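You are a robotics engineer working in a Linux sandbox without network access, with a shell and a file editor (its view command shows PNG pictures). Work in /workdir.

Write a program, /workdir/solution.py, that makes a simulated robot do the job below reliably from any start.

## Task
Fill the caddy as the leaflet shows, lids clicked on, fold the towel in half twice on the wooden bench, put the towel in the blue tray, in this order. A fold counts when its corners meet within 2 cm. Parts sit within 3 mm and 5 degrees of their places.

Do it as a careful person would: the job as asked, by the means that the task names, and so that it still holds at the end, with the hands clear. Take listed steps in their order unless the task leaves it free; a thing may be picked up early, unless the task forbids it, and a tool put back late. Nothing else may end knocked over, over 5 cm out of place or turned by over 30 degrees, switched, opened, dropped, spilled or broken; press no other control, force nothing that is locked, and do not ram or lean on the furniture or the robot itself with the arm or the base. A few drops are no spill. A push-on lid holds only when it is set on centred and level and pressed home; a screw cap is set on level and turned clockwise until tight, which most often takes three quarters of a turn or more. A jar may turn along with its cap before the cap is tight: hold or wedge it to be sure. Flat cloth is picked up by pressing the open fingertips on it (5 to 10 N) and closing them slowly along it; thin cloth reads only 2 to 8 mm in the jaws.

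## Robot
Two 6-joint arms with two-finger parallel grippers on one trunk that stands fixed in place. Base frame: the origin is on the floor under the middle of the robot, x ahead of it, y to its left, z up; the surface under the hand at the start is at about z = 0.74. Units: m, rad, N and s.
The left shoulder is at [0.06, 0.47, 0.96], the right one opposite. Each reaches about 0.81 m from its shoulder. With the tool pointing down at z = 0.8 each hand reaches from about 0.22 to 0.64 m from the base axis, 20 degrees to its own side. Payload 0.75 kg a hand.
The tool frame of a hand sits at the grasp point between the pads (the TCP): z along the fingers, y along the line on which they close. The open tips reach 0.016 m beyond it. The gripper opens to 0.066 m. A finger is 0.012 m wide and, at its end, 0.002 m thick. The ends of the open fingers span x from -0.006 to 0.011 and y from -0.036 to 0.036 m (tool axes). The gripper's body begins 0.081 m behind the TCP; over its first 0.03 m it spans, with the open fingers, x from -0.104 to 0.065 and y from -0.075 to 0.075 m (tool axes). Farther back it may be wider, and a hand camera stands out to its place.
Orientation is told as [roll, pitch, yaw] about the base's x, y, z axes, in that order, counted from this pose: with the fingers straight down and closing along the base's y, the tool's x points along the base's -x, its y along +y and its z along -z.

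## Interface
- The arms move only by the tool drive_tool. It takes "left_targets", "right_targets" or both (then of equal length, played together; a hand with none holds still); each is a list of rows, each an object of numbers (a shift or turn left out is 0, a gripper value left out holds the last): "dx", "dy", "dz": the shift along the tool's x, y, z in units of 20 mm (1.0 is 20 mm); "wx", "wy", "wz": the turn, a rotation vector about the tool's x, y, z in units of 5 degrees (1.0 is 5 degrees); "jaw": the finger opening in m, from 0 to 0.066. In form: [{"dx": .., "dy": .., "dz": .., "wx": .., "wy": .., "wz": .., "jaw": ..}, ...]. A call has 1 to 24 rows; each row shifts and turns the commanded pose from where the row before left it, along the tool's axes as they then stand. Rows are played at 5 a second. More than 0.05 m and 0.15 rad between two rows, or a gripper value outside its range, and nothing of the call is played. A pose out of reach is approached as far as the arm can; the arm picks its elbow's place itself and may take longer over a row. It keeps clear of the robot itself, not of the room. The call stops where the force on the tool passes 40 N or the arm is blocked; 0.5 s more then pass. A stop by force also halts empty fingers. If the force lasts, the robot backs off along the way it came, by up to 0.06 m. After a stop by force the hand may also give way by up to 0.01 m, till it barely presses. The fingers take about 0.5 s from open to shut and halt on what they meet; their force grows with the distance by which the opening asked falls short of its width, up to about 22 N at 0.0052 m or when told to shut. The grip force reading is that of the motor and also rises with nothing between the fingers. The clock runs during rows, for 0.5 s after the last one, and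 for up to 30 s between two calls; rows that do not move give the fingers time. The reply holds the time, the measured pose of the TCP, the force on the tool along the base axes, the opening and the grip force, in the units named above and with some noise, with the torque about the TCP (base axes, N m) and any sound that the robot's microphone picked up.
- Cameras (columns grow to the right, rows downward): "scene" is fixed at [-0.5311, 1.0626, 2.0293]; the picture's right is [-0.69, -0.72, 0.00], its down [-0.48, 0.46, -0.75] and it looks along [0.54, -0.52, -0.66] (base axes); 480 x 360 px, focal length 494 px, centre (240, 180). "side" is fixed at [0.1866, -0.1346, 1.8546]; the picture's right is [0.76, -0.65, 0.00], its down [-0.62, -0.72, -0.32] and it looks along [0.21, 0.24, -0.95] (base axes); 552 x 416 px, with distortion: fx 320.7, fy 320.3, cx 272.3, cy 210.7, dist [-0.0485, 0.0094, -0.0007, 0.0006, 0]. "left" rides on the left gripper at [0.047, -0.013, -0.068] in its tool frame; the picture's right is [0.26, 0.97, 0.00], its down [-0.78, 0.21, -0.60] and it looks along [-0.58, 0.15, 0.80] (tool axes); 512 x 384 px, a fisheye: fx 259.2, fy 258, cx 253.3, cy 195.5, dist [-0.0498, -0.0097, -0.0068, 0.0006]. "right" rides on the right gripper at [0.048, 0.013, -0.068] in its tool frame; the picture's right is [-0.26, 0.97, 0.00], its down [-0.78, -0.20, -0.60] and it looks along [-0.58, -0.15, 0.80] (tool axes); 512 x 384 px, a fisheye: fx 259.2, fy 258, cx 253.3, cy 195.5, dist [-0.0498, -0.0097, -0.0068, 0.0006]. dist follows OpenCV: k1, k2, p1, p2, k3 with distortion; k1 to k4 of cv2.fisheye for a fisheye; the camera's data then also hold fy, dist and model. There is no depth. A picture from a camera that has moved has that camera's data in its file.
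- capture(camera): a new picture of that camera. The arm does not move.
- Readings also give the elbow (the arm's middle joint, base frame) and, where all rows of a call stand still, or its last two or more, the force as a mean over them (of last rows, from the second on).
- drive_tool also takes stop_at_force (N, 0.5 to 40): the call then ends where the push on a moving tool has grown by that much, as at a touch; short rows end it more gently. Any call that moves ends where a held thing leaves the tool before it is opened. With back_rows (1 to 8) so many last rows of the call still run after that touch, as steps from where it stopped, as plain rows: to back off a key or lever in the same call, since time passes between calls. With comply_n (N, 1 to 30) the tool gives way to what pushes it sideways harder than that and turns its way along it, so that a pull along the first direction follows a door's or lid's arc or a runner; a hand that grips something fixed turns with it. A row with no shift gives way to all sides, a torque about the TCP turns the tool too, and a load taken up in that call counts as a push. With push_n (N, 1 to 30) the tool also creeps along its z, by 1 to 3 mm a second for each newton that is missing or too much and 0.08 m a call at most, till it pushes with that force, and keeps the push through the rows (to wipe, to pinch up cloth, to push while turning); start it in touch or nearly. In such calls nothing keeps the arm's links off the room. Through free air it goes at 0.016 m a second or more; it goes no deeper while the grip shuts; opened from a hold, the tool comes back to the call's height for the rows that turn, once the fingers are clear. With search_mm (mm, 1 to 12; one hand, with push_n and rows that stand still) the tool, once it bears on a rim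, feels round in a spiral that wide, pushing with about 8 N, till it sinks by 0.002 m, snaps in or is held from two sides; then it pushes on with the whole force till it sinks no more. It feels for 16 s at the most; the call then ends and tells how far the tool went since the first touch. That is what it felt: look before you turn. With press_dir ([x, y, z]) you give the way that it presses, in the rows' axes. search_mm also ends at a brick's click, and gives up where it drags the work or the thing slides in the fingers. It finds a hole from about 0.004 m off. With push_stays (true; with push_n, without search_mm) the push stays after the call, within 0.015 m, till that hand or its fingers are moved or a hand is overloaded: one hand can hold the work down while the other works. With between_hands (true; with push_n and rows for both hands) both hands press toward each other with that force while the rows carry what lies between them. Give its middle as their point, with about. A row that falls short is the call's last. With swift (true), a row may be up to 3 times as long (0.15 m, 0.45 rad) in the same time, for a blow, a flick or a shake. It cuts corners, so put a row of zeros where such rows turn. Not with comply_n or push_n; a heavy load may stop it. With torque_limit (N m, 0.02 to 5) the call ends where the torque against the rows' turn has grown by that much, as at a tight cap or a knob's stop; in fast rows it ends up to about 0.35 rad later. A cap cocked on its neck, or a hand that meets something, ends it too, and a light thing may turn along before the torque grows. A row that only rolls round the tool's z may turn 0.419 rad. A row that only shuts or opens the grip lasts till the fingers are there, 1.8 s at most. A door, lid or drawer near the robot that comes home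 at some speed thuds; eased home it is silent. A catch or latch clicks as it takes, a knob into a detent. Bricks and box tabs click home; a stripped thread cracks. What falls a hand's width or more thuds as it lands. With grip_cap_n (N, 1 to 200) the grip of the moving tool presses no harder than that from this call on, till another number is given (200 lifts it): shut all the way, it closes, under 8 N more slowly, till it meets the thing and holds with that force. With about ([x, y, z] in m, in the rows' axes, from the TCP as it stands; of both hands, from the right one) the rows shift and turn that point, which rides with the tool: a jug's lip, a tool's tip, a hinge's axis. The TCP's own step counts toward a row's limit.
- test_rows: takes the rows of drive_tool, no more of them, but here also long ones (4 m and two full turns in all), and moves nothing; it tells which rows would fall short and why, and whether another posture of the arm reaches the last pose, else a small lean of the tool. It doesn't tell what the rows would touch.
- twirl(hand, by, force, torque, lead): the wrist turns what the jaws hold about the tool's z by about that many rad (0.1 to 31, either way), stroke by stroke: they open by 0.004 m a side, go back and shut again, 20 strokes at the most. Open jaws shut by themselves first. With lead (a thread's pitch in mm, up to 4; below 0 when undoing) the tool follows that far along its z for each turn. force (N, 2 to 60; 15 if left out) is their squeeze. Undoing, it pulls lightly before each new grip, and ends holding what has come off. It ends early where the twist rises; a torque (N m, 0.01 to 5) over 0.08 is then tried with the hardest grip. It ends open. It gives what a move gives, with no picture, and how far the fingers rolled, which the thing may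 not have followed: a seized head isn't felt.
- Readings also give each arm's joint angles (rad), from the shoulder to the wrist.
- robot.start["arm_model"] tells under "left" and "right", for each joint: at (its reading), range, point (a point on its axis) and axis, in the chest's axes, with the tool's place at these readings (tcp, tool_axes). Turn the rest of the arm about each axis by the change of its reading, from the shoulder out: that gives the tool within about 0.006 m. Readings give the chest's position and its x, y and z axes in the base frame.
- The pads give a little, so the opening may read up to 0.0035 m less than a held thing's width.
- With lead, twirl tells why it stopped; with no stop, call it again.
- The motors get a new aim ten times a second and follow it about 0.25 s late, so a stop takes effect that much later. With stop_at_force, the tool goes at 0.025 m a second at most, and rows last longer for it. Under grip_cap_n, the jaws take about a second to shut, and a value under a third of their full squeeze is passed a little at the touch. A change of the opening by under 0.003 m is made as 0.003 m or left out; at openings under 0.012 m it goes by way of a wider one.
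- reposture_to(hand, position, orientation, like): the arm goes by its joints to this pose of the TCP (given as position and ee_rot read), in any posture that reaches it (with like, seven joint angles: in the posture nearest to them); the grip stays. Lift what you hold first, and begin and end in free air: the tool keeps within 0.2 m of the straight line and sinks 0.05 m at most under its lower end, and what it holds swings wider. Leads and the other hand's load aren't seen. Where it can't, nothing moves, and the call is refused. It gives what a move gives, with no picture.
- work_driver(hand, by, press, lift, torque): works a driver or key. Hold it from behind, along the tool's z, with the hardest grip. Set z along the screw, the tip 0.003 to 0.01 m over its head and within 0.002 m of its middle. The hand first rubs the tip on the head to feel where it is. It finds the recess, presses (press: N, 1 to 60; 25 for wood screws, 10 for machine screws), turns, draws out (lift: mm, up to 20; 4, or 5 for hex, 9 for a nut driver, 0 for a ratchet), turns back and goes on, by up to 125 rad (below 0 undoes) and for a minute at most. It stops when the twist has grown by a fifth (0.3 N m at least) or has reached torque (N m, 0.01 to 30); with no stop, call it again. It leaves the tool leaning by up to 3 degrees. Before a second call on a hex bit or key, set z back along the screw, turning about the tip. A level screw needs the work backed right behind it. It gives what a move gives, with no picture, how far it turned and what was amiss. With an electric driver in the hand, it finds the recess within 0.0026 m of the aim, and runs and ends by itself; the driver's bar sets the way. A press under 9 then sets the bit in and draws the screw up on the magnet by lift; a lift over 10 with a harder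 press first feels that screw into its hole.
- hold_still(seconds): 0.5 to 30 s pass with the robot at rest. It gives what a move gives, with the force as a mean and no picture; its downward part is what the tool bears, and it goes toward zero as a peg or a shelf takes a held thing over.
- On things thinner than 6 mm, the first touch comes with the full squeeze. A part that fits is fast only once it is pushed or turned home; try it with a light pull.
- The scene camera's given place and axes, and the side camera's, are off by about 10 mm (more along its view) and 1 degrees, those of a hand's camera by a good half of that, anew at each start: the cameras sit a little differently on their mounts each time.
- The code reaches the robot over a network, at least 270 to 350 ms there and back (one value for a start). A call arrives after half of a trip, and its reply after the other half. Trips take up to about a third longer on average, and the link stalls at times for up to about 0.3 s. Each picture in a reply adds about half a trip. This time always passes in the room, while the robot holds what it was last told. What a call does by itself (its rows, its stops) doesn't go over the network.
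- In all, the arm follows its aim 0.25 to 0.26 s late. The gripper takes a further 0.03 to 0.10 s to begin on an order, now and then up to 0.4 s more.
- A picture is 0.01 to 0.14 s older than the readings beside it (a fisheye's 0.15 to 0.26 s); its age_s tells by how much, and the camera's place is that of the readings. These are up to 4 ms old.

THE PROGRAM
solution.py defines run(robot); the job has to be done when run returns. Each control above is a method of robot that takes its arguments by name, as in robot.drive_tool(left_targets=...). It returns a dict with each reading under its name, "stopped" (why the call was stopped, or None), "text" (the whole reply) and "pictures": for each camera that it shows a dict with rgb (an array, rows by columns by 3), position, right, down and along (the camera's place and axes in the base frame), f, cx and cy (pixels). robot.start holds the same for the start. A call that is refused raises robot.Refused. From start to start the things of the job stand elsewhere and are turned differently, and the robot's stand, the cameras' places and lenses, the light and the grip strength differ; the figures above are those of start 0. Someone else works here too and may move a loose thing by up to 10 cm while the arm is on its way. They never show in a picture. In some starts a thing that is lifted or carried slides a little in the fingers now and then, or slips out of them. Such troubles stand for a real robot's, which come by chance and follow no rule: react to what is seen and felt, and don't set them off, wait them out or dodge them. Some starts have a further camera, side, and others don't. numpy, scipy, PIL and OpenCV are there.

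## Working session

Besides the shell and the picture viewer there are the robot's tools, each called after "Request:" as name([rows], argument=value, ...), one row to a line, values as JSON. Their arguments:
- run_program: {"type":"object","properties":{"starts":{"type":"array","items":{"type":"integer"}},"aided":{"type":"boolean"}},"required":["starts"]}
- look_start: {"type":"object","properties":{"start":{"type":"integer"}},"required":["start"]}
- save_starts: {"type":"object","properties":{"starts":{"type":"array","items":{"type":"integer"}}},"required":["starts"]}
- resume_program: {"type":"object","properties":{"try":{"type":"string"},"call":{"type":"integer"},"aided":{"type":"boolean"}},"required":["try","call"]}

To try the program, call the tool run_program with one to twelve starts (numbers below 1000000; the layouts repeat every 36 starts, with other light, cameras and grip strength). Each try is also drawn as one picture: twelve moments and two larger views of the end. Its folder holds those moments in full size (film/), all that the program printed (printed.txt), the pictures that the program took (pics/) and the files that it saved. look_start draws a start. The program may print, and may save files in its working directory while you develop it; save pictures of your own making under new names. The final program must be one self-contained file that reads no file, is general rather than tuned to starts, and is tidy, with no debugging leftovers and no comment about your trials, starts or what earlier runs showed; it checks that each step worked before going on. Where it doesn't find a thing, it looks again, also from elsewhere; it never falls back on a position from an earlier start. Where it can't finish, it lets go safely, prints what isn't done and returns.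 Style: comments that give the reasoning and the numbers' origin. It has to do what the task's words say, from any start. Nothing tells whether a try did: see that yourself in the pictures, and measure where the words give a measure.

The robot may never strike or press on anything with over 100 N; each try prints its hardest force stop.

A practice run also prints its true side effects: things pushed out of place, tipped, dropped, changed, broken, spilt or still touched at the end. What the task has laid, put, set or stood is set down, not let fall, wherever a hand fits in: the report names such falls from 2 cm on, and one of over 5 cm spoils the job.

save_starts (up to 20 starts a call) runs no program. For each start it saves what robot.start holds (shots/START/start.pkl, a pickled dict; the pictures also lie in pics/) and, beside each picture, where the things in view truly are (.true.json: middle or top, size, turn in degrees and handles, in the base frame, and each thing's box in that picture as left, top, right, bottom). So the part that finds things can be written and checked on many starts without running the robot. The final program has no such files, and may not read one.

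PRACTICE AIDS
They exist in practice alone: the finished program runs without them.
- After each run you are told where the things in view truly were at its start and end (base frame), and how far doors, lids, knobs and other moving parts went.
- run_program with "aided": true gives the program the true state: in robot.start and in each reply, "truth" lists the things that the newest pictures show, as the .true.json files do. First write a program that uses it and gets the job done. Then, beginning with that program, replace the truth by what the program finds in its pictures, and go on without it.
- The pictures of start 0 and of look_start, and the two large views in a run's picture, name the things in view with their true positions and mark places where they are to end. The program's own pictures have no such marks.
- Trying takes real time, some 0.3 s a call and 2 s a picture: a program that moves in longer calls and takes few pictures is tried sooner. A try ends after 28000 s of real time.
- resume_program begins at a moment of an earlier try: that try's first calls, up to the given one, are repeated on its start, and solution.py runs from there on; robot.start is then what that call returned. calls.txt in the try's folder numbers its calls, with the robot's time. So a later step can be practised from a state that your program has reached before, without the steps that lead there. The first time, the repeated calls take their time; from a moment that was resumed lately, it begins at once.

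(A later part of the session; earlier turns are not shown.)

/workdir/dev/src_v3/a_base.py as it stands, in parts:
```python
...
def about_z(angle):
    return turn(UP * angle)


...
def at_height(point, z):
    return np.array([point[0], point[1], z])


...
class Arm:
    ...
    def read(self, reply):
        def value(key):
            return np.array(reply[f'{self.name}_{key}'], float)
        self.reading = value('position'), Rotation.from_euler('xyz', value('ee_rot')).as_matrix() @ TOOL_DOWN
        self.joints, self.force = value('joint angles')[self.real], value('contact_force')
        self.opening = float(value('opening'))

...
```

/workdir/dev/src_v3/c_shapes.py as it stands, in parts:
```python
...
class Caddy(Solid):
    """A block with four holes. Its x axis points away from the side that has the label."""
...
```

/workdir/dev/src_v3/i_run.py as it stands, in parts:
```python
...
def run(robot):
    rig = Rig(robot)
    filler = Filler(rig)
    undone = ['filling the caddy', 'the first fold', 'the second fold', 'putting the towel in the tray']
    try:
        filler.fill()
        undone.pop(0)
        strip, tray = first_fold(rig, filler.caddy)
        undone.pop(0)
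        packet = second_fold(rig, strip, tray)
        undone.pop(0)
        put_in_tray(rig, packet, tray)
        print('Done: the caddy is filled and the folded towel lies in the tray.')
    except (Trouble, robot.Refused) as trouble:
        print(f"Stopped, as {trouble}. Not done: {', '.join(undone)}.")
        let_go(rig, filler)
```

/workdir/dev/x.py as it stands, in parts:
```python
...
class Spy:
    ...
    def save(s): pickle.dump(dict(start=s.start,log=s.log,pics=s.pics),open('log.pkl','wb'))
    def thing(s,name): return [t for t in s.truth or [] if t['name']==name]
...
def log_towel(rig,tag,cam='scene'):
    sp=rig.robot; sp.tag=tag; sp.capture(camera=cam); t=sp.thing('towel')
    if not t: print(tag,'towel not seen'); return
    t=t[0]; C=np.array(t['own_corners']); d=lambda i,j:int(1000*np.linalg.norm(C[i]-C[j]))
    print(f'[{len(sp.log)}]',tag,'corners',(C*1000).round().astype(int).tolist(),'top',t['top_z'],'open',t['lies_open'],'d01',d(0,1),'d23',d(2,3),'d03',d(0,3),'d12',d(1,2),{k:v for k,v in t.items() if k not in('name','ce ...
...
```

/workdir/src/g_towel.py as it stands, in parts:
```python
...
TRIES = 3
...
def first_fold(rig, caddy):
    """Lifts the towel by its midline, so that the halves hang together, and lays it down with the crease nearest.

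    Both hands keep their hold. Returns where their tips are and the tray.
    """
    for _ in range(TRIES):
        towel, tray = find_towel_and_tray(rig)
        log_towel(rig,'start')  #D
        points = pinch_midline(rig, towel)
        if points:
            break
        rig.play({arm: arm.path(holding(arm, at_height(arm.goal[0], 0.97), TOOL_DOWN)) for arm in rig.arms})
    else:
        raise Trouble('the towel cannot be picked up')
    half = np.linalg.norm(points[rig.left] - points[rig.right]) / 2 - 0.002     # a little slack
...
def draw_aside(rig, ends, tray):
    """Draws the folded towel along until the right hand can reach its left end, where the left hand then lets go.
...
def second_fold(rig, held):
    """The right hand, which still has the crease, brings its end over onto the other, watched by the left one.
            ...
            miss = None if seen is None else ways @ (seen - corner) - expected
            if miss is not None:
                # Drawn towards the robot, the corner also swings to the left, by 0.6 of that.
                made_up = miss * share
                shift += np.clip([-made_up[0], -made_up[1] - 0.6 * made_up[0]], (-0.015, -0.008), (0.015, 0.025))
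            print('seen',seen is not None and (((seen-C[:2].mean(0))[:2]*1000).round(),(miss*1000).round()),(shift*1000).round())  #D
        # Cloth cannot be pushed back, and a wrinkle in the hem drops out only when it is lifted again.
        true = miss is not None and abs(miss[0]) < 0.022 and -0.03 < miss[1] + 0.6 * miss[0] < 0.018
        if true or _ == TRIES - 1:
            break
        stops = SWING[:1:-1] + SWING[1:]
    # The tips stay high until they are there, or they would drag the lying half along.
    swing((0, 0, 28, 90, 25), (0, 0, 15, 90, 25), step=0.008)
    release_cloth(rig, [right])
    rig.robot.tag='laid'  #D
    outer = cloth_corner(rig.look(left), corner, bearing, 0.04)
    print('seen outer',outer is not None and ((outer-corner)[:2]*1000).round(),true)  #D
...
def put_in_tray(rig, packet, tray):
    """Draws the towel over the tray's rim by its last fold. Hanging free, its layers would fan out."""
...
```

```bash
cd /workdir; cat src/h_caddy.py
```

```text
# ---------------------------------------------------------------- room for the left hand

GRIP_POINT = np.array([0.003, 0, 0.008])    # the middle of the pads, in tool axes
# Boxes round the gripper's body (tool axes, mm): its rail, the bracket across it, the camera, the motor and wrist.
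BODY = np.array([[[-30, -75, -111], [30, 75, -74]], [[-104, -30, -140], [65, 30, -81]],
                 [[35, -28, -95], [65, 3, -60]], [[-45, -45, -240], [45, 45, -111]]]) / 1000


def grip_pose(point, yaw, lean):
    axes = tool_axes(yaw, lean)
    return point - axes @ GRIP_POINT, axes


def yaw_of(axes):
    return angle_of(axes[:, 1]) - 90 * DEG


def hand_gap(points, opening):
    """How far these points (tool axes) are from the hand."""
    body = np.maximum(np.maximum(BODY[:, 0] - points[:, None], points[:, None] - BODY[:, 1]), 0)
    x, y, z = points[:, 0], np.abs(points[:, 1]) - opening / 2, points[:, 2]
    levels, *bounds = FINGER[::-1].T / 1000
    x0, x1, y0, y1 = (np.interp(z, levels, bound) for bound in bounds)
    finger = np.maximum([np.maximum(x0 - x, x - x1), np.maximum(y0 - y, y - y1), z - TIP], 0)
    return np.minimum(np.linalg.norm(body, axis=2).min(1), np.linalg.norm(finger, axis=0))


def surfaces(things):
    return np.vstack([thing.world(thing.hull()) for thing in things])


def room(pose, opening, points, rise=0.0):
    """The least gap from the hand to these points or the bench, in this pose and on the way up from it."""
    position, axes = pose
    points = points[np.linalg.norm((points - position)[:, :2], axis=1) < 0.22] - position
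    points = np.vstack([points - UP * z for z in np.arange(0, rise + 1e-6, 0.012)])
    lowest = position[2] + (BODY * axes[2]).min(1).sum(1).min()
    return hand_gap(points @ axes, opening).min(initial=lowest - BENCH_Z)


def reaches(arm, position, axes, spare=SPARE_REACH):
    """Whether the arm gets to this pose with its elbow up, its wrist well bent and no joint near its end."""
    if arm.spare_reach(position, axes) < spare:
        return False
    wrist = position - axes[:, 2] * arm.hand_length - arm.shoulder
    bearing = angle_of(wrist)
    joints, reached = arm.solve(position, axes, np.array([-bearing, 0.4, 1.4, 0, 1.2, wrap(yaw_of(axes) - bearing)]))
    return (reached and math.hypot(*wrist[:2]) > 0.13 and joints[4] > 0.2 and abs(joints[3]) < 1.1
            and (arm.limits[2:, 0] + 0.12 < joints[2:]).all() and (joints[2:] < arm.limits[2:, 1] - 0.12).all()
            and not arm.meets_body(joints))


def best_yaw(arm, point, lean, usual, opening, points, rise, spare=SPARE_REACH):
    """The most room that the hand can have at this point, up to 10 mm, and the yaw nearest the usual one for it."""
    best = -1.0, None
    for aside in sorted(range(-170, 181, 10), key=abs):
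        if best[0] >= 0.010 - abs(aside) * 2e-5:
            break
        position, axes = grip_pose(point, usual + aside * DEG, lean)
        merit = min(room((position, axes), opening, points, rise), 0.010) - abs(aside) * 2e-5
        if merit > best[0] and reaches(arm, position + UP * rise, axes, spare - 0.01) and reaches(arm, position, axes, spare):
            best = merit, usual + aside * DEG
    return best


def way_over(arm, pose, points, below):
    """Poses that lead up and across to over this one, clear of the points. The load hangs so far below the TCP."""
    (start, first), (end, last) = arm.goal, pose
    # The wrist cannot roll past the way that points back at the shoulder, so it turns the other way round.
    bearings = [angle_of(position - arm.shoulder) for position in (start, end)]
    yaws = [bearing + wrap(yaw_of(axes) - bearing) for bearing, axes in zip(bearings, (first, last))]
    tilts = [turn_of(about_z(-yaw) @ axes @ TOOL_DOWN) for yaw, axes in zip(yaws, (first, last))]
    way = []
    for t in np.linspace(0, 1, 9):
        axes = about_z(yaws[0] + (yaws[1] - yaws[0]) * t) @ turn(tilts[0] + (tilts[1] - tilts[0]) * t) @ TOOL_DOWN
        way.append((start + (end - start) * t, axes))
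    under = np.any([np.linalg.norm((points - position)[:, :2], axis=1) < 0.06 for position, _ in way], 0)
    level = min(max(start[2], end[2], points[under, 2].max(initial=BENCH_Z) + below + 0.018), 1.06)
    while level < 1.05 and min(room((at_height(position, level), axes), OPEN, points) for position, axes in way) < 0.015:
        level += 0.015
    poses = []
    for position, axes in way:
        position = at_height(position, level)
        while arm.spare_reach(position, axes) < 0.002:      # higher up the arm reaches less far
            position = position - unit((position - arm.shoulder) * [1, 1, 0]) * 0.003
        poses.append((position, axes))
    return poses


# ---------------------------------------------------------------- what goes where

class Item:
    """A step of the leaflet: the part, the hole that it goes to, and how it is held and set."""

    def __init__(self, name, outline, colour, hole, grip, rise=0.0, entry=Caddy.TOP - Caddy.FLOOR):
        self.part = Part(name, outline, colour)
        self.place = Caddy.HOLES[hole] + UP * rise    # its foot when home, in the caddy's axes
        self.grip = grip        # the pads hold it this far over its foot
        self.entry = entry      # it starts to enter the hole, or to go over the neck, this far from home
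        self.is_lid = rise > 0
        self.wide, self.loose = 2 * self.part.radius + 0.018, 2 * self.part.radius + 0.007    # to take it, to let it go
        self.rise = self.part.height - grip + 0.025     # so much higher, the fingertips are clear of it
        self.home = False

    def fills(self, opening):
        return -0.004 < opening - 2 * self.part.radius < 0.002     # the pads give a little


def leaflet_steps():
    """As the leaflet shows them, with the label in front: bottles at the back, shakers, then red and blue lids."""
    return ([Item('syrup bottle', BOTTLE, 'orange', 0, 0.062), Item('oil bottle', BOTTLE, 'yellow', 1, 0.062),
             Item('sugar shaker', SHAKER, 'white', 2, 0.040), Item('cocoa shaker', SHAKER, 'brown', 3, 0.040)]
            + [Item('bottle lid', BOTTLE_LID, 'red', hole, 0.020, 0.0893, 0.0112) for hole in (0, 1)]
            + [Item('shaker lid', SHAKER_LID, 'blue', hole, 0.0115, 0.0561, 0.008) for hole in (2, 3)])


def label_share(view, caddy, others):
    """How much of the caddy's front is white where the label belongs; None if the view doesn't show that."""
    points = caddy.world([[-caddy.HALF, y, z] for y in np.linspace(-0.04, 0.04, 15) for z in (0.012, 0.017, 0.022)])
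    eye = view.camera.position
    pixels = view.camera.project(points)
    shown = (sample(view.clear, pixels, cv2.BORDER_CONSTANT) > 0.99) & unblocked(points, eye, others, 0.003)
    if caddy.local(eye)[0] > -caddy.HALF or np.linalg.norm(pixels[21] - pixels[23]) < 2.0 or shown.mean() < 0.4:
        return None
    # The sides lie in shadow, so it is told by its want of colour and not by its brightness.
    return np.mean(sample(view.tint[..., 0], pixels[shown]) < 0.06)


# ---------------------------------------------------------------- filling the caddy

# The left hand's lookouts over the parts: place, yaw and lean. All are above the leaflet's ridge.
PART_LOOKOUTS = [((0.54, 0.46, 1.04), 0, 20), ((0.46, 0.50, 1.03), 0, 0), ((0.28, 0.46, 1.03), 0, 0)]
MORE_LOOKOUTS = [((0.40, 0.32, 1.03), 40, 0), ((0.56, 0.34, 1.04), 30, 15), ((0.55, 0.58, 1.04), -30, 15),
                 ((0.38, 0.60, 1.03), -30, 0)]
# Leans for a grip, best first, and the reach to be spared with each. The farthest parts need the last ones.
LEANS = ([(lean * DEG, SPARE_REACH) for lean in (15, 20, 25, 10, 30, 35, 5, 0, 40, 45, 50)]
         + [(lean * DEG, 0.004) for lean in (35, 40, 45, 50, 55, 60)])
UPRIGHT = (0.012, 0.012, 1e-4)      # how far a standing part may seem to be tilted, by the camera's error (rad)
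PARTS_AREA = np.array([0.54, 0.42, BENCH_Z]), (0.36, 0.30)     # the bench's left half: middle and half sizes


class Astray(Trouble):
    """Something isn't where it was last seen: a new look may help."""


class Filler:
    """The left hand's work on the caddy, and what it knows of the things there."""

    def __init__(self, rig):
        self.rig, self.arm, self.items = rig, rig.left, leaflet_steps()
        self.caddy = self.leaflet = None
        self.oriented = False               # whether the caddy's front is known
        self.loose = {}                     # item -> its part where it stands on the bench
        self.item = self.held = None        # what is in the hand, and its part in the tool's axes

    # -------- the things

    def things(self, but=None):
        return [*filter(None, [self.caddy, self.leaflet]), *(part for item, part in self.loose.items() if item is not but)]

    @property
    def load(self):
        """The held part where it now is."""
        return self.held.at(self.arm.position + self.arm.axes @ self.held.foot, self.arm.axes @ self.held.axes)

    @load.setter
    def load(self, part):
        self.held = part.at((part.foot - self.arm.position) @ self.arm.axes, self.arm.axes.T @ part.axes)

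    def look_out(self, lookouts):
        views = []
        for place, yaw, lean in lookouts:
            self.move((np.array(place), tool_axes(yaw * DEG, lean * DEG)), rest=2)
            self.rig.robot.tag='parts'  #D
            views.append(self.rig.look(self.arm))
            if self.item:
                views[-1].hide(surfaces([self.load]))
        return views

    def find_all(self, views):
        """Looks for the caddy and the loose parts in these views. True if all of them are there."""
        middle, slack = PARTS_AREA
        guess = either(self.caddy, FilledCaddy(Caddy(middle), [])).at(middle - AHEAD * 0.1)
        caddy = find_block(views, guess, (0.26, 0.24), 42 * DEG)
        if caddy is None:
            return False
        self.caddy, self.loose = caddy, {}
        wanted = [item for item in self.items if not item.home and item is not self.item]
        # White is the least telling paint, so the sugar comes after all that has a white label.
        for item in sorted(wanted, key=lambda item: (item.is_lid, item.part.colour == 'white')):
            part = find_part(views, item.part, self.things(), middle, slack)
            if part:
                self.loose[item] = part
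        return len(self.loose) == len(wanted)

    def look_over(self, views=()):
        """Finds everything anew, from above."""
        self.rise()
        views = [*views, *self.look_out(PART_LOOKOUTS)]
        if not self.find_all(views):
            self.find_all(views + self.look_out(MORE_LOOKOUTS))
        for t in self.things(): tell(self.rig,'found',t,0,self.rig.robot.truth)  #D

    def find_front(self):
        """Turns the caddy's axes so that the label is in front, looking at one side after the other."""
        if self.caddy is None:
            raise Astray('the caddy is nowhere to be seen')
        for quarter in (0, 2, 1, 3):
            bearing = angle_of(self.caddy.axes[:, 0]) + quarter * 90 * DEG
            caddy, share = self.caddy.at(self.caddy.foot, about_z(bearing)), None
            for aslant in (0, 45, -45, 60, -60):
                yaw, back = bearing + aslant * DEG, 0.05 + abs(aslant) / 900
                pose = grip_pose(at_height(caddy.world([-caddy.HALF, 0, 0]) - along(yaw) * back, 0.93), yaw, 10 * DEG)
                if share is None and reaches(self.arm, *pose) and room(pose, OPEN, surfaces(self.things())) > 0.02:
                    self.travel(pose)
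                    self.rig.robot.tag='label'  #D
                    view, others = self.rig.look(self.arm), list(self.loose.values())
                    found, agrees = fit(view, caddy, others, (0.004, 0.004, 0.002), (0.01, 0.01, 0.02))
                    share = label_share(view, found, others) if agrees > 0.55 else None
                    print('label',quarter,aslant,agrees,share)  #D
            if either(share, 0.0) > 0.4:
                self.caddy, self.oriented = caddy, True
                return
        raise Astray("the caddy's label is nowhere to be seen")

    # -------- moving

    def move(self, *poses, **options):
        self.follow(self.arm.path(*poses, **options))

    def follow(self, rows, free=True):
        arm, item = self.arm, self.item
        done = self.rig.play({arm: rows}, free)
        if item and not item.fills(arm.opening):
            show(self.rig,arm,'LOST')  #D
            self.item = self.held = None
            self.rig.grip([arm], [item.wide] * 3)
            raise Astray(f'the {item.part.name} slipped out of the fingers')
        if not done and 'out of reach' not in self.rig.text:
            raise Astray('the left hand met something')

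    def travel(self, pose, jaw=None):
        below = -(self.arm.axes @ self.held.foot)[2] if self.item else TIP
        poses = way_over(self.arm, pose, surfaces(self.things()), below)
        self.move(*poses, pose, step=0.03, jaw=jaw, rest=2)

    def rise(self):
        """Goes straight up, over everything on the bench."""
        position, axes = self.arm.goal
        if position[2] < 1.0:
            self.move(way_over(self.arm, (at_height(position, 1.02), axes), np.zeros((0, 3)), 0)[-1], rest=0)

    def sink(self, pose, heights):
        """Comes down to so high over the pose, step by step.

        A joint that turns back sticks for 2 to 4 mm, but steps that all go down bring the miss under 1 mm.
        """
        for height in heights:
            for _ in range(3):
                self.move((pose[0] + UP * height, pose[1]), step=0.012)
                if self.arm.position[2] < pose[0][2] + height * 1.2 + 0.0018:
                    break

    def press(self, pose, height, push=0.0):
        """Takes the load down to so high over the pose, where it may meet something. Returns how high it stays."""
        end = pose[0] + UP * height, pose[1]
        self.follow(self.arm.path(end, step=0.005, rest=0) + [(*end, 0.0, push)] * (2 if push else 1), free=False)
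        print('   press',round(height,4),push,((self.load.foot-pose[0]-pose[1]@self.held.foot)*1000).round(1),self.arm.force,self.arm.opening)  #D
        return (self.load.foot - pose[0] - pose[1] @ self.held.foot)[2]

    def holding_over(self, foot, yaw):
        """The pose with this yaw in which the held part stands upright on that foot."""
        axes = tool_axes(yaw, self.lean)
        axes = turn(np.cross(axes @ self.held.axes[:, 2], UP)) @ axes
        return foot - axes @ self.held.foot, axes

    @property
    def lean(self):
        return math.asin(-self.held.axes[0, 2])

    # -------- taking a part

    def set_yaw(self, item, lean):
        """Room and yaw for setting the item in. The camera is best on the caddy's front side, over the low shakers."""
        point = self.caddy.world(item.place) + UP * item.grip
        others = [thing for thing in self.things(item) if thing is not self.caddy] + self.caddy.pieces()
        others = [thing for thing in others if np.linalg.norm((thing.foot - point)[:2]) > 0.01]     # but the lid's vessel
        return best_yaw(self.arm, point, lean, angle_of(self.caddy.axes[:, 0]), item.loose, surfaces(others), 0.06)

    def plan_grip(self, item):
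        """Yaw and lean for taking the item, and whether it can go into the caddy in that grip."""
        arm, point, points = self.arm, self.loose[item].world(UP * item.grip), surfaces(self.things(item))
        plans = []
        for lean, spare in LEANS:
            gap, yaw = best_yaw(arm, point, lean, angle_of(point - arm.shoulder), item.wide, points, item.rise, spare)
            if yaw is None:
                continue
            gap -= abs(lean - LEANS[0][0]) * 0.003
            strain = max(0.0, SPARE_REACH - arm.spare_reach(*grip_pose(point, yaw, lean)))
            plans.append((0.4 * (gap - strain / 5), yaw, lean, False))      # a second grip has to win some room
            if gap > 0.003 and lean < 36 * DEG:
                plans.append((min(gap, self.set_yaw(item, lean)[0] + 0.003), yaw, lean, True))
                if plans[-1][0] > 0.008:
                    break
        if not plans:
            raise Trouble(f'the {item.part.name} is out of reach')
        return max(plans)[1:]

    def pick_up(self, item, yaw, lean):
        part, others = self.loose[item], self.things(item)
        above = grip_pose(part.foot + UP * (item.grip + item.rise), yaw, lean)
        self.travel(above, item.wide)
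        self.rig.robot.tag='above'  #D
        view = self.rig.look(self.arm)
        part, agrees = max((fit(view, part, others, (slack, slack, 0.003), UPRIGHT) for slack in (0.004, 0.008)),
                           key=lambda pair: pair[1])
        tell(self.rig,'above',part,agrees)  #D
        if agrees < 0.58:   # two thirds or more of a part's edges show where it is, half at most where it isn't
            raise Astray(f'the {part.name} has moved')
        for heights in ((0.012, 0.005, 0.0), (0.025, 0.012, 0.005, 0.0), (0.025, 0.012, 0.005, 0.0)):
            self.sink(grip_pose(part.foot + UP * item.grip, yaw, lean), heights)
            self.rig.robot.tag='at'  #D
            part, agrees = fit(self.rig.look(self.arm), part, others, (0.002, 0.002, 0.0015), UPRIGHT)
            tell(self.rig,'at',part,agrees)  #D
            if agrees < 0.5:
                raise Astray(f'the {part.name} has moved')
            self.load = part
            miss = self.held.world(UP * item.grip) - GRIP_POINT
            print('   grip miss',(miss*1000).round(1))  #D
            if (np.abs(miss) < [0.002, 0.0035, 0.0028]).all():
                break
        else:
            raise Astray(f'the fingers do not get round the {part.name}')
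        self.rig.grip([self.arm], [item.loose - 0.003, 0, 0, 0])
        self.item, self.held = item, self.held.at(self.held.foot - [0, miss[1], 0])     # the pads centre it
        del self.loose[item]
        self.move((self.arm.goal[0] + UP * 0.02, None), step=0.01)

    def release(self):
        item, self.item, self.held = self.item, None, None
        self.rig.grip([self.arm], [item.loose] * 3)
        self.move((self.arm.goal[0] + UP * item.rise, None), step=0.015)

    def see_load(self, view):
        """Measures how the part sits in the fingers: it may have slid down or swung between the pads."""
        arm = self.arm
        fits = [fit(view, self.load, [], (0.002 * size, 0.0005, 0.003 * size), (0.012, 0.04 * size, 1e-4), arm.axes,
                    arm.position + arm.axes @ GRIP_POINT) for size in (1, 3)]
        part, agrees = fits[1] if fits[1][1] > fits[0][1] + 0.08 else fits[0]
        tell(self.rig,'held',part,agrees); before=self.held  #D
        if agrees > 0.45:
            self.load = part
        print('    slid',((self.held.foot-before.foot)*1000).round(1),round(self.lean/DEG,1),[round(f[1],2) for f in fits])  #D

    def put_down(self):
        """Stands the held part on the nearest free spot of the bench that is within easy reach."""
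        arm, item, points = self.arm, self.item, surfaces(self.things())
        # The towel lies right of y = 0.31; the bench's left edge is 0.65 m from its middle.
        spots = np.mgrid[0.32:0.66:0.02, 0.35:self.rig.bench[1] + 0.60:0.02, BENCH_Z:1].reshape(3, -1).T
        gaps = np.array([np.linalg.norm((points - spot)[:, :2], axis=1).min() for spot in spots])
        for spot in spots[np.argsort(np.linalg.norm(spots - self.load.foot, axis=1) + 8 * np.maximum(0.055 - gaps, 0))]:
            gap, yaw = best_yaw(arm, spot + UP * item.grip, self.lean, angle_of(spot - arm.shoulder), item.wide, points, 0.06)
            if gap > 0.006:
                break
        else:
            raise Trouble(f'there is no room to put the {item.part.name} down')
        self.travel(self.holding_over(spot + UP * 0.03, yaw))
        self.rig.robot.tag='park'  #D
        self.see_load(self.rig.look(arm))
        pose = self.holding_over(spot, yaw)
        self.sink(pose, (0.016, 0.010))
        for height in (0.004, 0.0, -0.004, -0.008):     # the bench's height is known to some 5 mm only
            if self.press(pose, height) > height + 0.0025:
                break
        self.loose[item] = item.part.at(at_height(self.load.foot, BENCH_Z))
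        self.press(pose, (self.load.foot - spot)[2])
        self.release()

    # -------- setting it in

    def sight(self, slack):
        """Where the held part's foot belongs. One picture shows both, so the camera's own error drops out."""
        item, view = self.item, self.rig.look(self.arm)
        self.see_load(view)
        others = [self.load, *self.loose.values()]
        caddy, whole = fit(view, self.caddy, others, slack, (0.012, 0.012, 0.025))
        tell(self.rig,'caddy',caddy,whole)  #D
        # The parts have a millimetre of play in their holes, so the one thing that takes the load is fitted alone.
        place = caddy.world(item.place)
        base, *rest = sorted(caddy.pieces(), key=lambda thing: np.linalg.norm((thing.foot - place)[:2]))
        swing = 1e-4 if item.is_lid else 0.01
        found, agrees = fit(view, base, rest + others, (0.001,) * 3, (0.008, 0.008, swing), pivot=place)
        tell(self.rig,'vessel',found,agrees)  #D
        if whole < 0.42 or max(whole, agrees) < 0.56:      # in the wrong place, half of the edges agree at most
            raise Astray('the caddy has moved')
        print('   off',((self.load.foot-place)*1000).round(1),'place',place)  #D
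        return caddy, found.world(base.local(place)) if agrees > 0.5 else place

    def enter(self, place, yaw, aside):
        """Starts the part into its hole or over its neck. Returns the pose in which it is home, or None if it catches."""
        item = self.item
        # The arm gives outward when it presses, so an aim 1 mm inward is the middle of what goes in.
        aim = place - unit((place - self.arm.shoulder) * [1, 1, 0]) * 0.001 + aside
        pose = self.holding_over(aim, yaw)
        for _ in range(3):
            self.sink(pose, item.entry + np.array([0.009, 0.006, 0.003]))
            print('   gate',((self.load.foot-aim-UP*item.entry)*1000).round(1))  #D
            if np.linalg.norm((self.load.foot - aim)[:2]) < 0.0012:
                break
        depth = min(0.005, item.entry / 2)
        self.press(pose, item.entry - 0.001)
        return pose if self.press(pose, item.entry - depth) < item.entry - depth / 2 else None

    def push_home(self, pose):
        """True once a lid has clicked, which takes 6 to 16 N, or a vessel stands on its hole's floor."""
        if not self.item.is_lid:
            self.press(pose, 0.005)
            for push in (2, 6):
                if self.press(pose, 0.0, push) < 0.003:
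                    return True
            # Close to its own body the robot holds the hand back. What is well in its hole slides home by itself.
            return self.arm.force[2] < 6 and self.press(pose, 0.0) < 0.010
        for push in (4, 10, 16, 22):
            if 'snap' not in self.rig.text:
                self.press(pose, 0.0, push)
        return 'snap' in self.rig.text

    def check_home(self, item, place):
        self.rig.robot.tag='after'  #D
        part, agrees = fit(self.rig.look(self.arm), item.part.at(place), self.things(), (0.004, 0.004, 0.003), UPRIGHT)
        tell(self.rig,'after',part,agrees)  #D
        if agrees < 0.45:
            raise Astray(f'the {part.name} has not stayed in its place')
        item.home = True
        self.caddy.inside = self.caddy.inside + [item.part.at(item.place)]

    def set_in(self):
        item = self.item
        gap, yaw = self.set_yaw(item, self.lean)
        print('set',gap,yaw and np.degrees(yaw))  #D
        if gap < 0.001:
            return self.put_down()
        # The first look is from over everything in the caddy, in case that has been moved.
        self.caddy = self.caddy.at(at_height(self.caddy.foot, BENCH_Z))
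        place = self.caddy.world(item.place)
        level = max(place[2] + item.entry + 0.035, surfaces([self.caddy])[:, 2].max() + 0.018)
        self.travel(self.holding_over(at_height(place, level), yaw))
        self.rig.robot.tag='over'  #D
        caddy, place = self.sight((0.006, 0.006, 0.003))
        self.caddy = caddy.at(caddy.foot, about_z(angle_of(caddy.axes[:, 0])))
        for attempt in range(6):
            self.sink(self.holding_over(place + UP * item.entry, yaw), (0.022, 0.013))
            caddy, place = self.sight((0.004, 0.004, 0.002))
            # A picture tells little of the distance, so the height stays as first seen.
            self.caddy = caddy.at(at_height(caddy.foot, self.caddy.foot[2]), about_z(angle_of(caddy.axes[:, 0])))
            pose = self.enter(place, yaw, along(attempt * 2.4) * 0.0012 * (attempt > 1))
            if pose and self.push_home(pose):
                self.press(pose, (self.load.foot - place)[2])   # eases off, so that the hand doesn't jerk on opening
                self.release()
                return self.check_home(item, place)
            print('CAUGHT')  #D
            self.follow(self.arm.path((self.arm.goal[0] + UP * (item.entry + 0.01 - (self.load.foot - place)[2]), None),
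                                      step=0.008), free=False)
        self.put_down()

    # -------- the whole step

    def keep_trying(self, step, done):
        """Repeats the step until it is done, looking everything over whenever something has gone astray."""
        trouble = None
        for _ in range(8):
            try:
                if trouble:
                    self.look_over()
                    trouble = None
                step()
            except Astray as error:
                print('ASTRAY',error)  #D
                trouble = error
            if done():
                return
        raise either(trouble, Trouble('a part does not go home'))

    def bring(self, item):
        if self.item is None:
            if item not in self.loose:
                raise Astray(f'the {item.part.name} is nowhere to be seen')
            yaw, lean, direct = self.plan_grip(item)
            print('plan',item.part.name,self.loose[item].foot,round(yaw/DEG),round(lean/DEG),direct,self.rig.robot.last['t'])  #D
            self.pick_up(item, yaw, lean)
            if not direct:
                return self.put_down()
        self.set_in()

    def get_bearings(self, views):
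        """Finds the leaflet, the caddy and the parts, and which way round the caddy stands."""
        self.leaflet = find_block(views, Leaflet(self.rig.bench + [0.2, 0.02, 0]), (0.15, 0.2), 21 * DEG)
        self.look_over(views[::2])
        self.keep_trying(self.find_front, lambda: self.oriented)

    def fill(self):
        self.get_bearings(survey(self.rig))
        for item in self.items:
            self.keep_trying(lambda: self.bring(item), lambda: item.home)
        self.rise()
```

```bash
cd /workdir; cat src/d_find.py; cat dev/pk.py; cat dev/rl.py; cat dev/tr.py; cat dev/tv.py; sed -n 1,30p dev/sol_peel.py
```

```text
# ---------------------------------------------------------------- finding the rigid things

def likeness(view, solid, feet, bearings):
    """How well the view's paints match the solid, standing at each of these places: 1.5 at best, 0 if unseen."""
    cos, sin = np.cos(bearings)[:, None], np.sin(bearings)[:, None]
    total = 0.0
    for points, paint, weight in solid.marks():
        x, y, z = points.T
        places = feet[:, None] + np.dstack([x * cos - y * sin, x * sin + y * cos, z + 0 * cos])
        total = total + weight * view.at(places, view.paints[paint]).mean(1)
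    return total


def places_round(middle, slack, step):
    xs, ys = (np.arange(-round(side / step), round(side / step) + 1) * step for side in np.broadcast_to(slack, 2))
    return np.array([[x, y, 0] for x in xs for y in ys]) + middle


def settle_on_edges(views, scores, solid, others, slack, swing=0.0):
    """Fits the solid in the two views that match it best. Returns it upright on the bench, or None."""
    fits = [fit(views[i], solid, others, (slack, slack, 0.002), (0.01, 0.01, swing + 1e-4))
            for i in np.argsort(scores)[::-1][:2] if scores[i] > 0.45]
    fits = [found for found, share in fits if share > 0.55]
    settle_on_edges.debug = np.round(scores, 1), len(fits)  #D
    if not fits:
        return None
    return solid.at(at_height(np.mean([found.foot for found in fits], 0), BENCH_Z), about_z(angle_of(fits[0].axes[:, 0])))


def find_block(views, guess, slack, swing):
    """The caddy or the leaflet, up to so far from the guess and turned by up to so much; or None."""
    for step, twist in ((0.012, 7 * DEG), (0.003, 2 * DEG)):
        feet = places_round(guess.foot, slack, step)
        bearings = angle_of(guess.axes[:, 0]) + np.arange(-round(swing / twist), round(swing / twist) + 1) * twist
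        feet, bearings = np.repeat(feet, len(bearings), 0), np.tile(bearings, len(feet))
        scores = np.array([likeness(view, guess, feet, bearings) for view in views])
        best = np.argmax(np.maximum(scores, -0.2).sum(0))
        guess, slack, swing = guess.at(feet[best], about_z(bearings[best])), step, twist
    return settle_on_edges(views, scores[:, best], guess, [], 0.004, 2 * DEG)


def find_part(views, part, others, middle, slack):
    """The part, standing on the bench up to so far from the middle and clear of the other things; or None."""
    feet = places_round(at_height(middle, BENCH_Z), slack, 0.004)
    for other in others:
        feet = feet[other.gap(feet + UP * 0.004) > part.radius - 0.008]
    # Only places where some view shows the body's paint are worth the full test.
    low = feet + UP * min(part.height * 0.7, 0.02)
    feet = feet[np.any([view.at(low + unit((view.camera.position - low) * [1, 1, 0]) * part.radius * 0.8,
                                view.paints[part.colour]) > 0 for view in views], 0)]
    if not len(feet):
        return None
    scores = []
    for view in views:
        eye = view.camera.position
        score = likeness(view, part, feet, np.arctan2(eye[1] - feet[:, 1], eye[0] - feet[:, 0]))
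        scores.append(score * unblocked(feet + UP * part.height / 2, eye, others, 0.0))
    scores = np.array(scores)
    # A view from afar is blurred and its aim less sure, so it counts less.
    nearness = np.array([np.minimum(1, 0.35 / np.linalg.norm(feet - view.camera.position, axis=1)) ** 2 for view in views])
    total = (np.where(scores > 0, scores ** 2, scores) * nearness).sum(0)
    for _ in range(3):
        best = np.argmax(total)
        found = settle_on_edges(views, scores[:, best], part.at(feet[best]), others, 0.003)
        if found and scores[:, best].max() > 0.7:
            return found
        total[np.linalg.norm(feet - feet[best], axis=1) < 0.025] = -np.inf
    return None
import sys,re,glob,numpy as np
# peel summary: static corner drift, corner relative to the tips, result
f=lambda v:','.join(str(int(round(x))) for x in v)
for d in sorted(glob.glob(f'/workdir/runs/{sys.argv[1]}*'),key=lambda d:int(re.search(r'start(\d+)',d)[1])):
    C={};T={};top={};o=d.split('start')[-1]; ex=''
    for l in open(d+'/out.txt'):
        m=re.match(r'\[(\d+)\] (.*) corners (\[\[.*\]\]) top (\S+)',l)
        if m: C[m[2]]=np.array(eval(m[3])); top[m[2]]=float(m[4])*1000-740
        m=re.match(r'tip (.*?) (\[.*?\])',l)
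        if m: T[m[1]]=np.array(eval(m[2]))
        if re.search('VAR',l): o+=' '+l.strip()[4:]
        if re.search('STOP|out of reach',l): ex+=' !'+l.strip()[:60]
        if 'four jaw' in l: ex+=' j%.1f'%(1000*float(l.split()[2]))
    st=lambda t:C[t][2:,:2].mean(0); mv=lambda t:C[t][:2].mean(0)
    if 'fold 1' in C: c=C['fold 1']; o+=f" f1 {f((c[1]-c[0])[:2])} {f((c[2]-c[3])[:2])}"
    tags=[t for t in('p5','p6','fold 2') if t in C]
    if 'drawn' in C: o+=f" st {f(st('drawn'))} "+' '.join(f(st(t)-st('drawn')) for t in tags)
    o+=' len '+' '.join('%.0f'%np.linalg.norm(mv(t)-T[t]) for t in T if t in C)
    for t in('p4','p5'):
        if t in C: o+=f" |{t} {f(mv(t)[:2]-st(t))}"
    for t in('fold 2','in tray'):
        if t in C: c=C[t]; o+=f" |{t} "+' '.join(f((c[i]-c[3])[:2]) for i in range(3))+f" S={max(np.linalg.norm(a-b) for a in c for b in c):.0f} top {top[t]:.0f}"
    print(o+ex[:150])
    if len(sys.argv)>2: print('    ',' | '.join(re.sub(r'\s+',' ',l[5:].strip()) for l in open(d+'/out.txt') if l.startswith('seen')))
import sys,re,glob,numpy as np
# c0,c1 (and c2) relative to c3 at tags
for d in sorted(glob.glob(f'/workdir/runs/{sys.argv[1]}*'),key=lambda d:int(re.search(r'start(\d+)',d)[1])):
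    o=d.split('start')[-1]
    for l in open(d+'/out.txt'):
        m=re.match(r'\[(\d+)\] (.*) corners (\[\[.*\]\]) top (\S+)',l)
        if m and re.fullmatch(sys.argv[2],m[2]):
            C=np.array(eval(m[3])); sp=max(np.linalg.norm(a-b) for a in C for b in C); f=lambda v:','.join(map(str,v))
            o+=f' |{m[2]} {f(C[0]-C[3])} {f(C[1]-C[3])}'+(f' {f(C[2]-C[3])} S={sp:.0f} top {float(m[4])*1000-740:.0f}' if m[2] in('fold 2','in tray','fixed') else '')
        elif re.search('VAR|two jaw|four jaw|STOP',l): o+=' '+l.strip()[:44].replace('two jaw ','j')
    print(o)
import sys,re,glob,numpy as np
# transfer summary: change of c0,c1,c2 relative to c3 since fold 2
f=lambda v:','.join(str(int(round(x))) for x in v)
lo,hi=int(sys.argv[1]),int(sys.argv[2]) if len(sys.argv)>2 else 999
for d in sorted(glob.glob('/workdir/runs/*')):
    name=d.split('/')[-1]
    if not lo<=int(name[:3])<=hi: continue
    C={};top={};o=name.replace('start',''); ex=''
    for l in open(d+'/out.txt'):
        m=re.match(r'\[(\d+)\] (.*) corners (\[\[.*\]\]) top (\S+)',l)
        if m: C[m[2]]=np.array(eval(m[3])); top[m[2]]=float(m[4])*1000-740
        if re.search('VAR',l): o+=' '+l.strip()[4:]
        if re.search('STOP|out of reach',l): ex+=' !'+l.strip()[:60]
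        if 'four jaw' in l: o+=' j%.1f'%(1000*float(l.split()[2]))
    rel=lambda t:(C[t]-C[t][3])[:3,:2]
    for t in('shut','held','up','across','in tray'):
        if t in C: r=rel(t)-rel('fold 2'); o+=f" |{t} "+(f(r[:2,1]) if t!='in tray' else ' '.join(f(v) for v in r)+f" top {top[t]:.0f} z {f(C[t][:,2]-745)}")
    print(o+ex[:150])
# towel pictures of runs: tv.py "run run" "tag|tag" cam cols scale
import sys,re
from sheet import *
ims=[];lab=[]
for run in sys.argv[1].split():
    P=load(run)['pics']; first=[i for i,p in enumerate(P) if p['tag']==(sys.argv[6] if len(sys.argv)>6 else 'start')]; first=first[0] if first else 0
    for i,p in enumerate(P):
        if i>=first and re.fullmatch(sys.argv[2],p['tag']) and p['cam'] in sys.argv[3].split():
            im=p['rgb']
            if p['cam'] in('scene','side'):
                t=[t for t in p['truth'] if t['name']=='towel']
                if t and 'box' in t[0]:
                    b=np.array(t[0]['box']); c=(b[:2]+b[2:])//2; r=max(40,(b[2:]-b[:2]).max()*0.62); x0=int(np.clip(c[0]-r*4/3,0,im.shape[1]-r*8/3)); y0=int(np.clip(c[1]-r,0,im.shape[0]-2*r)); x0,y0=max(x0,0),max(y0,0)
                    im=cv2.resize(im[y0:int(y0+2*r),x0:int(x0+r*8/3)],(512,384),interpolation=cv2.INTER_CUBIC)
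            ims.append(im); lab.append(f"{run.split('start')[-1]} {p['call']} {p['tag']}")
sheet(ims,int(sys.argv[4]),float(sys.argv[5]),lab); print(len(ims))
exec(open('/workdir/dev/x.py').read())
INSET={'left':0.032,'right':0.026}
def hem_axes(arm,bearing): return tool_axes(bearing-90*DEG,15*DEG if arm.side>0 else 0,bearing+arm.side*90*DEG)
def pinch_midline(rig, towel):
    ahead, across = towel.ways
    points = {arm: towel.middle + across * arm.side * (TOWEL[1] / 2 - INSET[arm.name]) for arm in rig.arms}
    axes = {arm: hem_axes(arm, towel.bearing) for arm in rig.arms}
    rig.play({arm: arm.path(holding(arm, at_height(points[arm], 0.97), TOOL_DOWN),holding(arm, at_height(points[arm], 0.97), tool_axes(towel.bearing - 90 * DEG)), rest=2) for arm in rig.arms})
    rig.robot.tag='high'
    high = {arm: rig.look(arm) for arm in rig.arms}
    there = find_patch(list(high.values()), cloth_evidence, towel, 0.06, 3 * DEG)
    if there is None or np.linalg.norm(there.middle - towel.middle) > 0.025: return None
    middles = {arm: halfway(high[arm], points[arm], ahead, TOWEL[0]) for arm in rig.arms}
    if all(middle is None for middle in middles.values()): return None
    points = {arm: either(middles[arm], points[arm]) for arm in rig.arms}
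    rig.play({arm: arm.path(holding(arm, at_height(points[arm], 0.815), axes[arm]), jaw=PINCH, rest=2) for arm in rig.arms})
    rig.robot.tag='low'
    low={arm:rig.look(arm) for arm in rig.arms}
    points = {arm: either(same_spot(high[arm], points[arm], low[arm]), points[arm]) for arm in rig.arms}
    for arm in rig.arms:
        out=across*arm.side; e=cloth_end(low[arm],points[arm],out,INSET[arm.name],0.02); print('inset',arm.name,e)
        if e is not None: points[arm]=points[arm]+out*(e-INSET[arm.name])
    return points if pinch(rig, {arm: (points[arm], axes[arm]) for arm in rig.arms}, PINCH) else None
def lay(rig, ends, way, hanging, lean):
    def pose(arm, back, height, share=0.0):
        end, axes = ends[arm]
        return holding(arm, at_height(end + way * back, BENCH_Z + height), turn(np.cross(way, UP) * lean * share*(arm.side>0)) @ axes)
    rig.play({arm: arm.path(pose(arm, hanging + 0.06, hanging + 0.03), step=0.015, rest=6) for arm in ends})
    paths = {}
    for arm in ends:
```

```bash
cd /workdir; python - <<'E'
s=open('src/i_run.py').read()
a=s.index("        strip, tray = first_fold")
b=s.index("    except (Trouble, robot.Refused) as trouble:\n        print(f\"Stopped")
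s=s[:a]+'''        ends, tray = first_fold(rig, filler.caddy)
        undone.pop(0)
        packet, corners_meet = second_fold(rig, draw_aside(rig, ends, tray))
        undone.pop(0)
        put_in_tray(rig, packet, tray)
        print('Done: the caddy is filled and the folded towel lies in the tray.' if corners_meet else
              "The caddy is filled and the towel is in the tray, but the second fold's corners were not seen to meet.")
'''+s[b:]
open('src/i_run.py','w').write(s)
s=open('src/g_towel.py').read()
s=s.replace("""    for _ in range(TRIES):
        shift = np.zeros(2)""","""    for attempt in range(TRIES):
        shift = np.zeros(2)""").replace("if true or _ == TRIES - 1:","if true or attempt == TRIES - 1:")
open('src/g_towel.py','w').write(s)
E
cat > dev/sol_tw.py <<'E'
exec(open('/workdir/dev/x.py').read())
def run(robot):
    sp=Spy(robot)
    try:
        rig=Rig(sp); t=sp.thing('caddy')
        caddy=Caddy(at_height(t[0]['centre'],.74),about_z((t[0]['yaw']+90)*DEG))
        try:
            ends,tray=first_fold(rig,caddy)
            packet,true=second_fold(rig,draw_aside(rig,ends,tray))
            put_in_tray(rig,packet,tray); print('DONE',true,sp.last['t'])
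        except Trouble as e: print('STOP',e); log_towel(rig,'trouble')
    finally: sp.save()
E
grep -n "caddy" dev/sol_peel.py | head; cp dev/sol_tw.py solution.py; grep -n "def survey" -A25 src/b_calib.py
```

```text
84:def both(rig,caddy,way):
93:    fold = strip_place(towel, tray, caddy)
143:    t=[t for t in robot.start['truth'] if 'caddy' in t['name']]
144:    caddy=Caddy(at_height(t[0]['centre'],.74),about_z((t[0]['yaw']+90)*DEG)) if t else Caddy([0.35,0.4,.74])
147:    try: both(rig,caddy,c)
98:def survey(rig, shift=(0, 0, 0)):
99-    """Looks over the bench with both hands and calibrates them on the way. Returns the views."""
100-    views = []
101-    for place, yaw, lean in LOOKOUTS:
102-        rig.play({arm: arm.path((np.add(place, shift) * [1, arm.side, 1], tool_axes(yaw * DEG * arm.side, lean * DEG)),
103-                                jaw=OPEN, rest=2) for arm in rig.arms})
104-        rig.robot.tag='cal'  #D
105-        views += [rig.look(arm) for arm in rig.arms]
106-    rig.bench = calibrate(views)
107-    return views
```

Request:
run_program(starts=[144,145], aided=true)

```text
start 144: the program crashed; ended at 0 s after 0 calls; force stops 0; side effects: none; picture: runs/060_start144/film.png
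truly, at the start (base frame, m): topping caddy middle [0.378, 0.372, 0.755], turned -93.0 degrees; syrup bottle middle [0.579, 0.334, 0.799], turned -173.0 degrees; oil bottle middle [0.546, 0.628, 0.799], turned -78.0 degrees; sugar shaker middle [0.42, 0.554, 0.772], turned -99.0 degrees; cocoa shaker middle [0.645, 0.557, 0.772], turned 7.0 degrees; bottle lid middle [0.398, 0.484, 0.757], turned -155.0 degrees; bottle lid middle [0.355, 0.554, 0.757], turned 43.0 degrees; shaker lid middle [0.754, 0.345, 0.747], turned -170.0 degrees; shaker lid middle [0.609, 0.406, 0.747], turned -11.0 degrees; towel middle [0.452, 0.054, 0.741], its own corners [[0.286, -0.179, 0.741], [0.604, -0.183, 0.741], [0.611, 0.279, 0.741], [0.294, 0.282, 0.743]], 100% lying open; wooden bench top [0.56, 0.05, 0.74], turned -90.0 degrees; blue tray top [0.415, -0.315, 0.745], turned -90.0 degrees; blue tray middle [0.415, -0.315, 0.755], turned -90.0 degrees
truly, at the end (base frame, m): topping caddy middle [0.378, 0.372, 0.755], turned -93.0 degrees; syrup bottle middle [0.579, 0.334, 0.799], turned -173.0 degrees; oil bottle middle [0.546, 0.628, 0.799], turned -78.0 degrees; sugar shaker middle [0.42, 0.554, 0.772], turned -99.0 degrees; cocoa shaker middle [0.645, 0.557, 0.772], turned 7.0 degrees; bottle lid middle [0.398, 0.484, 0.757], turned -155.0 degrees; bottle lid middle [0.355, 0.554, 0.757], turned 43.0 degrees; shaker lid middle [0.754, 0.345, 0.747], turned -170.0 degrees; shaker lid middle [0.609, 0.406, 0.747], turned -11.0 degrees; towel middle [0.452, 0.054, 0.741], its own corners [[0.286, -0.179, 0.741], [0.604, -0.183, 0.741], [0.611, 0.279, 0.741], [0.294, 0.282, 0.743]], 100% lying open; wooden bench top [0.56, 0.05, 0.74], turned -90.0 degrees; blue tray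 top [0.415, -0.315, 0.745], turned -90.0 degrees; blue tray middle [0.415, -0.315, 0.755], turned -90.0 degrees
Traceback (most recent call last):
  File "solution.py", line 6, in run
    caddy=Caddy(at_height(t[0]['centre'],.74),about_z((t[0]['yaw']+90)*DEG))
                          ~^^^
IndexError: list index out of range

start 145: the program crashed; ended at 0 s after 0 calls; force stops 0; side effects: none; picture: runs/060_start145/film.png
truly, at the start (base frame, m): topping caddy middle [0.336, 0.405, 0.755], turned -89.0 degrees; syrup bottle middle [0.757, 0.385, 0.799], turned -43.0 degrees; oil bottle middle [0.587, 0.401, 0.799], turned 126.0 degrees; sugar shaker middle [0.555, 0.505, 0.772], turned 92.0 degrees; cocoa shaker middle [0.484, 0.4, 0.772], turned -149.0 degrees; bottle lid middle [0.525, 0.315, 0.757], turned 18.0 degrees; bottle lid middle [0.649, 0.578, 0.757], turned 133.0 degrees; shaker lid middle [0.278, 0.556, 0.747], turned -27.0 degrees; shaker lid middle [0.446, 0.489, 0.747], turned 150.0 degrees; towel middle [0.452, 0.054, 0.741], its own corners [[0.286, -0.179, 0.741], [0.604, -0.183, 0.741], [0.611, 0.279, 0.741], [0.294, 0.282, 0.743]], 100% lying open; wooden bench top [0.56, 0.05, 0.74], turned -90.0 degrees; blue tray top [0.415, -0.315, 0.745], turned -90.0 degrees; blue tray middle [0.415, -0.315, 0.755], turned -90.0 degrees
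truly, at the end (base frame, m): topping caddy middle [0.336, 0.405, 0.755], turned -89.0 degrees; syrup bottle middle [0.757, 0.385, 0.799], turned -43.0 degrees; oil bottle middle [0.587, 0.401, 0.799], turned 126.0 degrees; sugar shaker middle [0.555, 0.505, 0.772], turned 92.0 degrees; cocoa shaker middle [0.484, 0.4, 0.772], turned -149.0 degrees; bottle lid middle [0.525, 0.315, 0.757], turned 18.0 degrees; bottle lid middle [0.649, 0.578, 0.757], turned 133.0 degrees; shaker lid middle [0.278, 0.556, 0.747], turned -27.0 degrees; shaker lid middle [0.446, 0.489, 0.747], turned 150.0 degrees; towel middle [0.452, 0.054, 0.741], its own corners [[0.286, -0.179, 0.741], [0.604, -0.183, 0.741], [0.611, 0.279, 0.741], [0.294, 0.282, 0.743]], 100% lying open; wooden bench top [0.56, 0.05, 0.74], turned -90.0 degrees; blue tray top [0.415, -0.315, 0.745], turned -90.0 degrees; blue tray middle [0.415, -0.315, 0.755], turned -90.0 degrees
Traceback (most recent call last):
  File "solution.py", line 6, in run
    caddy=Caddy(at_height(t[0]['centre'],.74),about_z((t[0]['yaw']+90)*DEG))
                          ~^^^
IndexError: list index out of range
```

```bash
cd /workdir; python dev/pk.py 060 v; cat runs/060_start144/out.txt | cut -c1-220
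```

```text
144 len 
     
145 len 
     
```

```bash
cd /workdir; sed -i "s/sp.thing('caddy')/sp.thing('topping caddy')/" dev/sol_tw.py; cp dev/sol_tw.py solution.py
```

```text
(no output)
```

Request:
run_program(starts=[144,145], aided=true)

```text
start 144: the program ran to its end; ended at 150 s after 70 calls; force stops 0; side effects: none; picture: runs/061_start144/film.png
truly, at the start (base frame, m): topping caddy middle [0.378, 0.372, 0.755], turned -93.0 degrees; syrup bottle middle [0.579, 0.334, 0.799], turned -173.0 degrees; oil bottle middle [0.546, 0.628, 0.799], turned -78.0 degrees; sugar shaker middle [0.42, 0.554, 0.772], turned -99.0 degrees; cocoa shaker middle [0.645, 0.557, 0.772], turned 7.0 degrees; bottle lid middle [0.398, 0.484, 0.757], turned -155.0 degrees; bottle lid middle [0.355, 0.554, 0.757], turned 43.0 degrees; shaker lid middle [0.754, 0.345, 0.747], turned -170.0 degrees; shaker lid middle [0.609, 0.406, 0.747], turned -11.0 degrees; towel middle [0.452, 0.054, 0.741], its own corners [[0.286, -0.179, 0.741], [0.604, -0.183, 0.741], [0.611, 0.279, 0.741], [0.294, 0.282, 0.743]], 100% lying open; wooden bench top [0.56, 0.05, 0.74], turned -90.0 degrees; blue tray top [0.415, -0.315, 0.745], turned -90.0 degrees; blue tray middle [0.415, -0.315, 0.755], turned -90.0 degrees
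truly, at the end (base frame, m): topping caddy middle [0.378, 0.372, 0.755], turned -93.0 degrees; syrup bottle middle [0.579, 0.334, 0.799], turned -173.0 degrees; oil bottle middle [0.546, 0.628, 0.799], turned -78.0 degrees; sugar shaker middle [0.42, 0.554, 0.772], turned -99.0 degrees; cocoa shaker middle [0.645, 0.557, 0.772], turned 7.0 degrees; bottle lid middle [0.398, 0.484, 0.757], turned -155.0 degrees; bottle lid middle [0.355, 0.554, 0.757], turned 43.0 degrees; shaker lid middle [0.754, 0.345, 0.747], turned -170.0 degrees; shaker lid middle [0.609, 0.406, 0.747], turned -11.0 degrees; towel middle [0.39, -0.333, 0.752], its own corners [[0.475, -0.243, 0.749], [0.475, -0.243, 0.747], [0.455, -0.215, 0.747], [0.457, -0.22, 0.746]], 25% lying open; wooden bench top [0.56, 0.05, 0.74], turned -90.0 degrees; blue tray top [0.415, -0.315, 0.745], turned -90.0 degrees; blue tray middle [0.415, -0.315, 0.755], turned -90.0 degrees

start 145: the program ran to its end; ended at 144 s after 70 calls; force stops 0; side effects: none; picture: runs/061_start145/film.png
truly, at the start (base frame, m): topping caddy middle [0.336, 0.405, 0.755], turned -89.0 degrees; syrup bottle middle [0.757, 0.385, 0.799], turned -43.0 degrees; oil bottle middle [0.587, 0.401, 0.799], turned 126.0 degrees; sugar shaker middle [0.555, 0.505, 0.772], turned 92.0 degrees; cocoa shaker middle [0.484, 0.4, 0.772], turned -149.0 degrees; bottle lid middle [0.525, 0.315, 0.757], turned 18.0 degrees; bottle lid middle [0.649, 0.578, 0.757], turned 133.0 degrees; shaker lid middle [0.278, 0.556, 0.747], turned -27.0 degrees; shaker lid middle [0.446, 0.489, 0.747], turned 150.0 degrees; towel middle [0.452, 0.054, 0.741], its own corners [[0.286, -0.179, 0.741], [0.604, -0.183,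 0.741], [0.611, 0.279, 0.741], [0.294, 0.282, 0.743]], 100% lying open; wooden bench top [0.56, 0.05, 0.74], turned -90.0 degrees; blue tray top [0.415, -0.315, 0.745], turned -90.0 degrees; blue tray middle [0.415, -0.315, 0.755], turned -90.0 degrees
truly, at the end (base frame, m): topping caddy middle [0.336, 0.405, 0.755], turned -89.0 degrees; syrup bottle middle [0.757, 0.385, 0.799], turned -43.0 degrees; oil bottle middle [0.587, 0.401, 0.799], turned 126.0 degrees; sugar shaker middle [0.555, 0.505, 0.772], turned 92.0 degrees; cocoa shaker middle [0.484, 0.4, 0.772], turned -149.0 degrees; bottle lid middle [0.525, 0.315, 0.757], turned 18.0 degrees; bottle lid middle [0.649, 0.578, 0.757], turned 133.0 degrees; shaker lid middle [0.278, 0.556, 0.747], turned -27.0 degrees; shaker lid middle [0.446, 0.489, 0.747], turned 150.0 degrees; towel middle [0.381, -0.331, 0.754], its own corners [[0.452, -0.225, 0.749], [0.458, -0.268, 0.749], [0.442, -0.212, 0.756], [0.445, -0.221, 0.746]], 25% lying open; wooden bench top [0.56, 0.05, 0.74], turned -90.0 degrees; blue tray top [0.415, -0.315, 0.745], turned -90.0 degrees; blue tray middle [0.415, -0.315, 0.755], turned -90.0 degrees
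```

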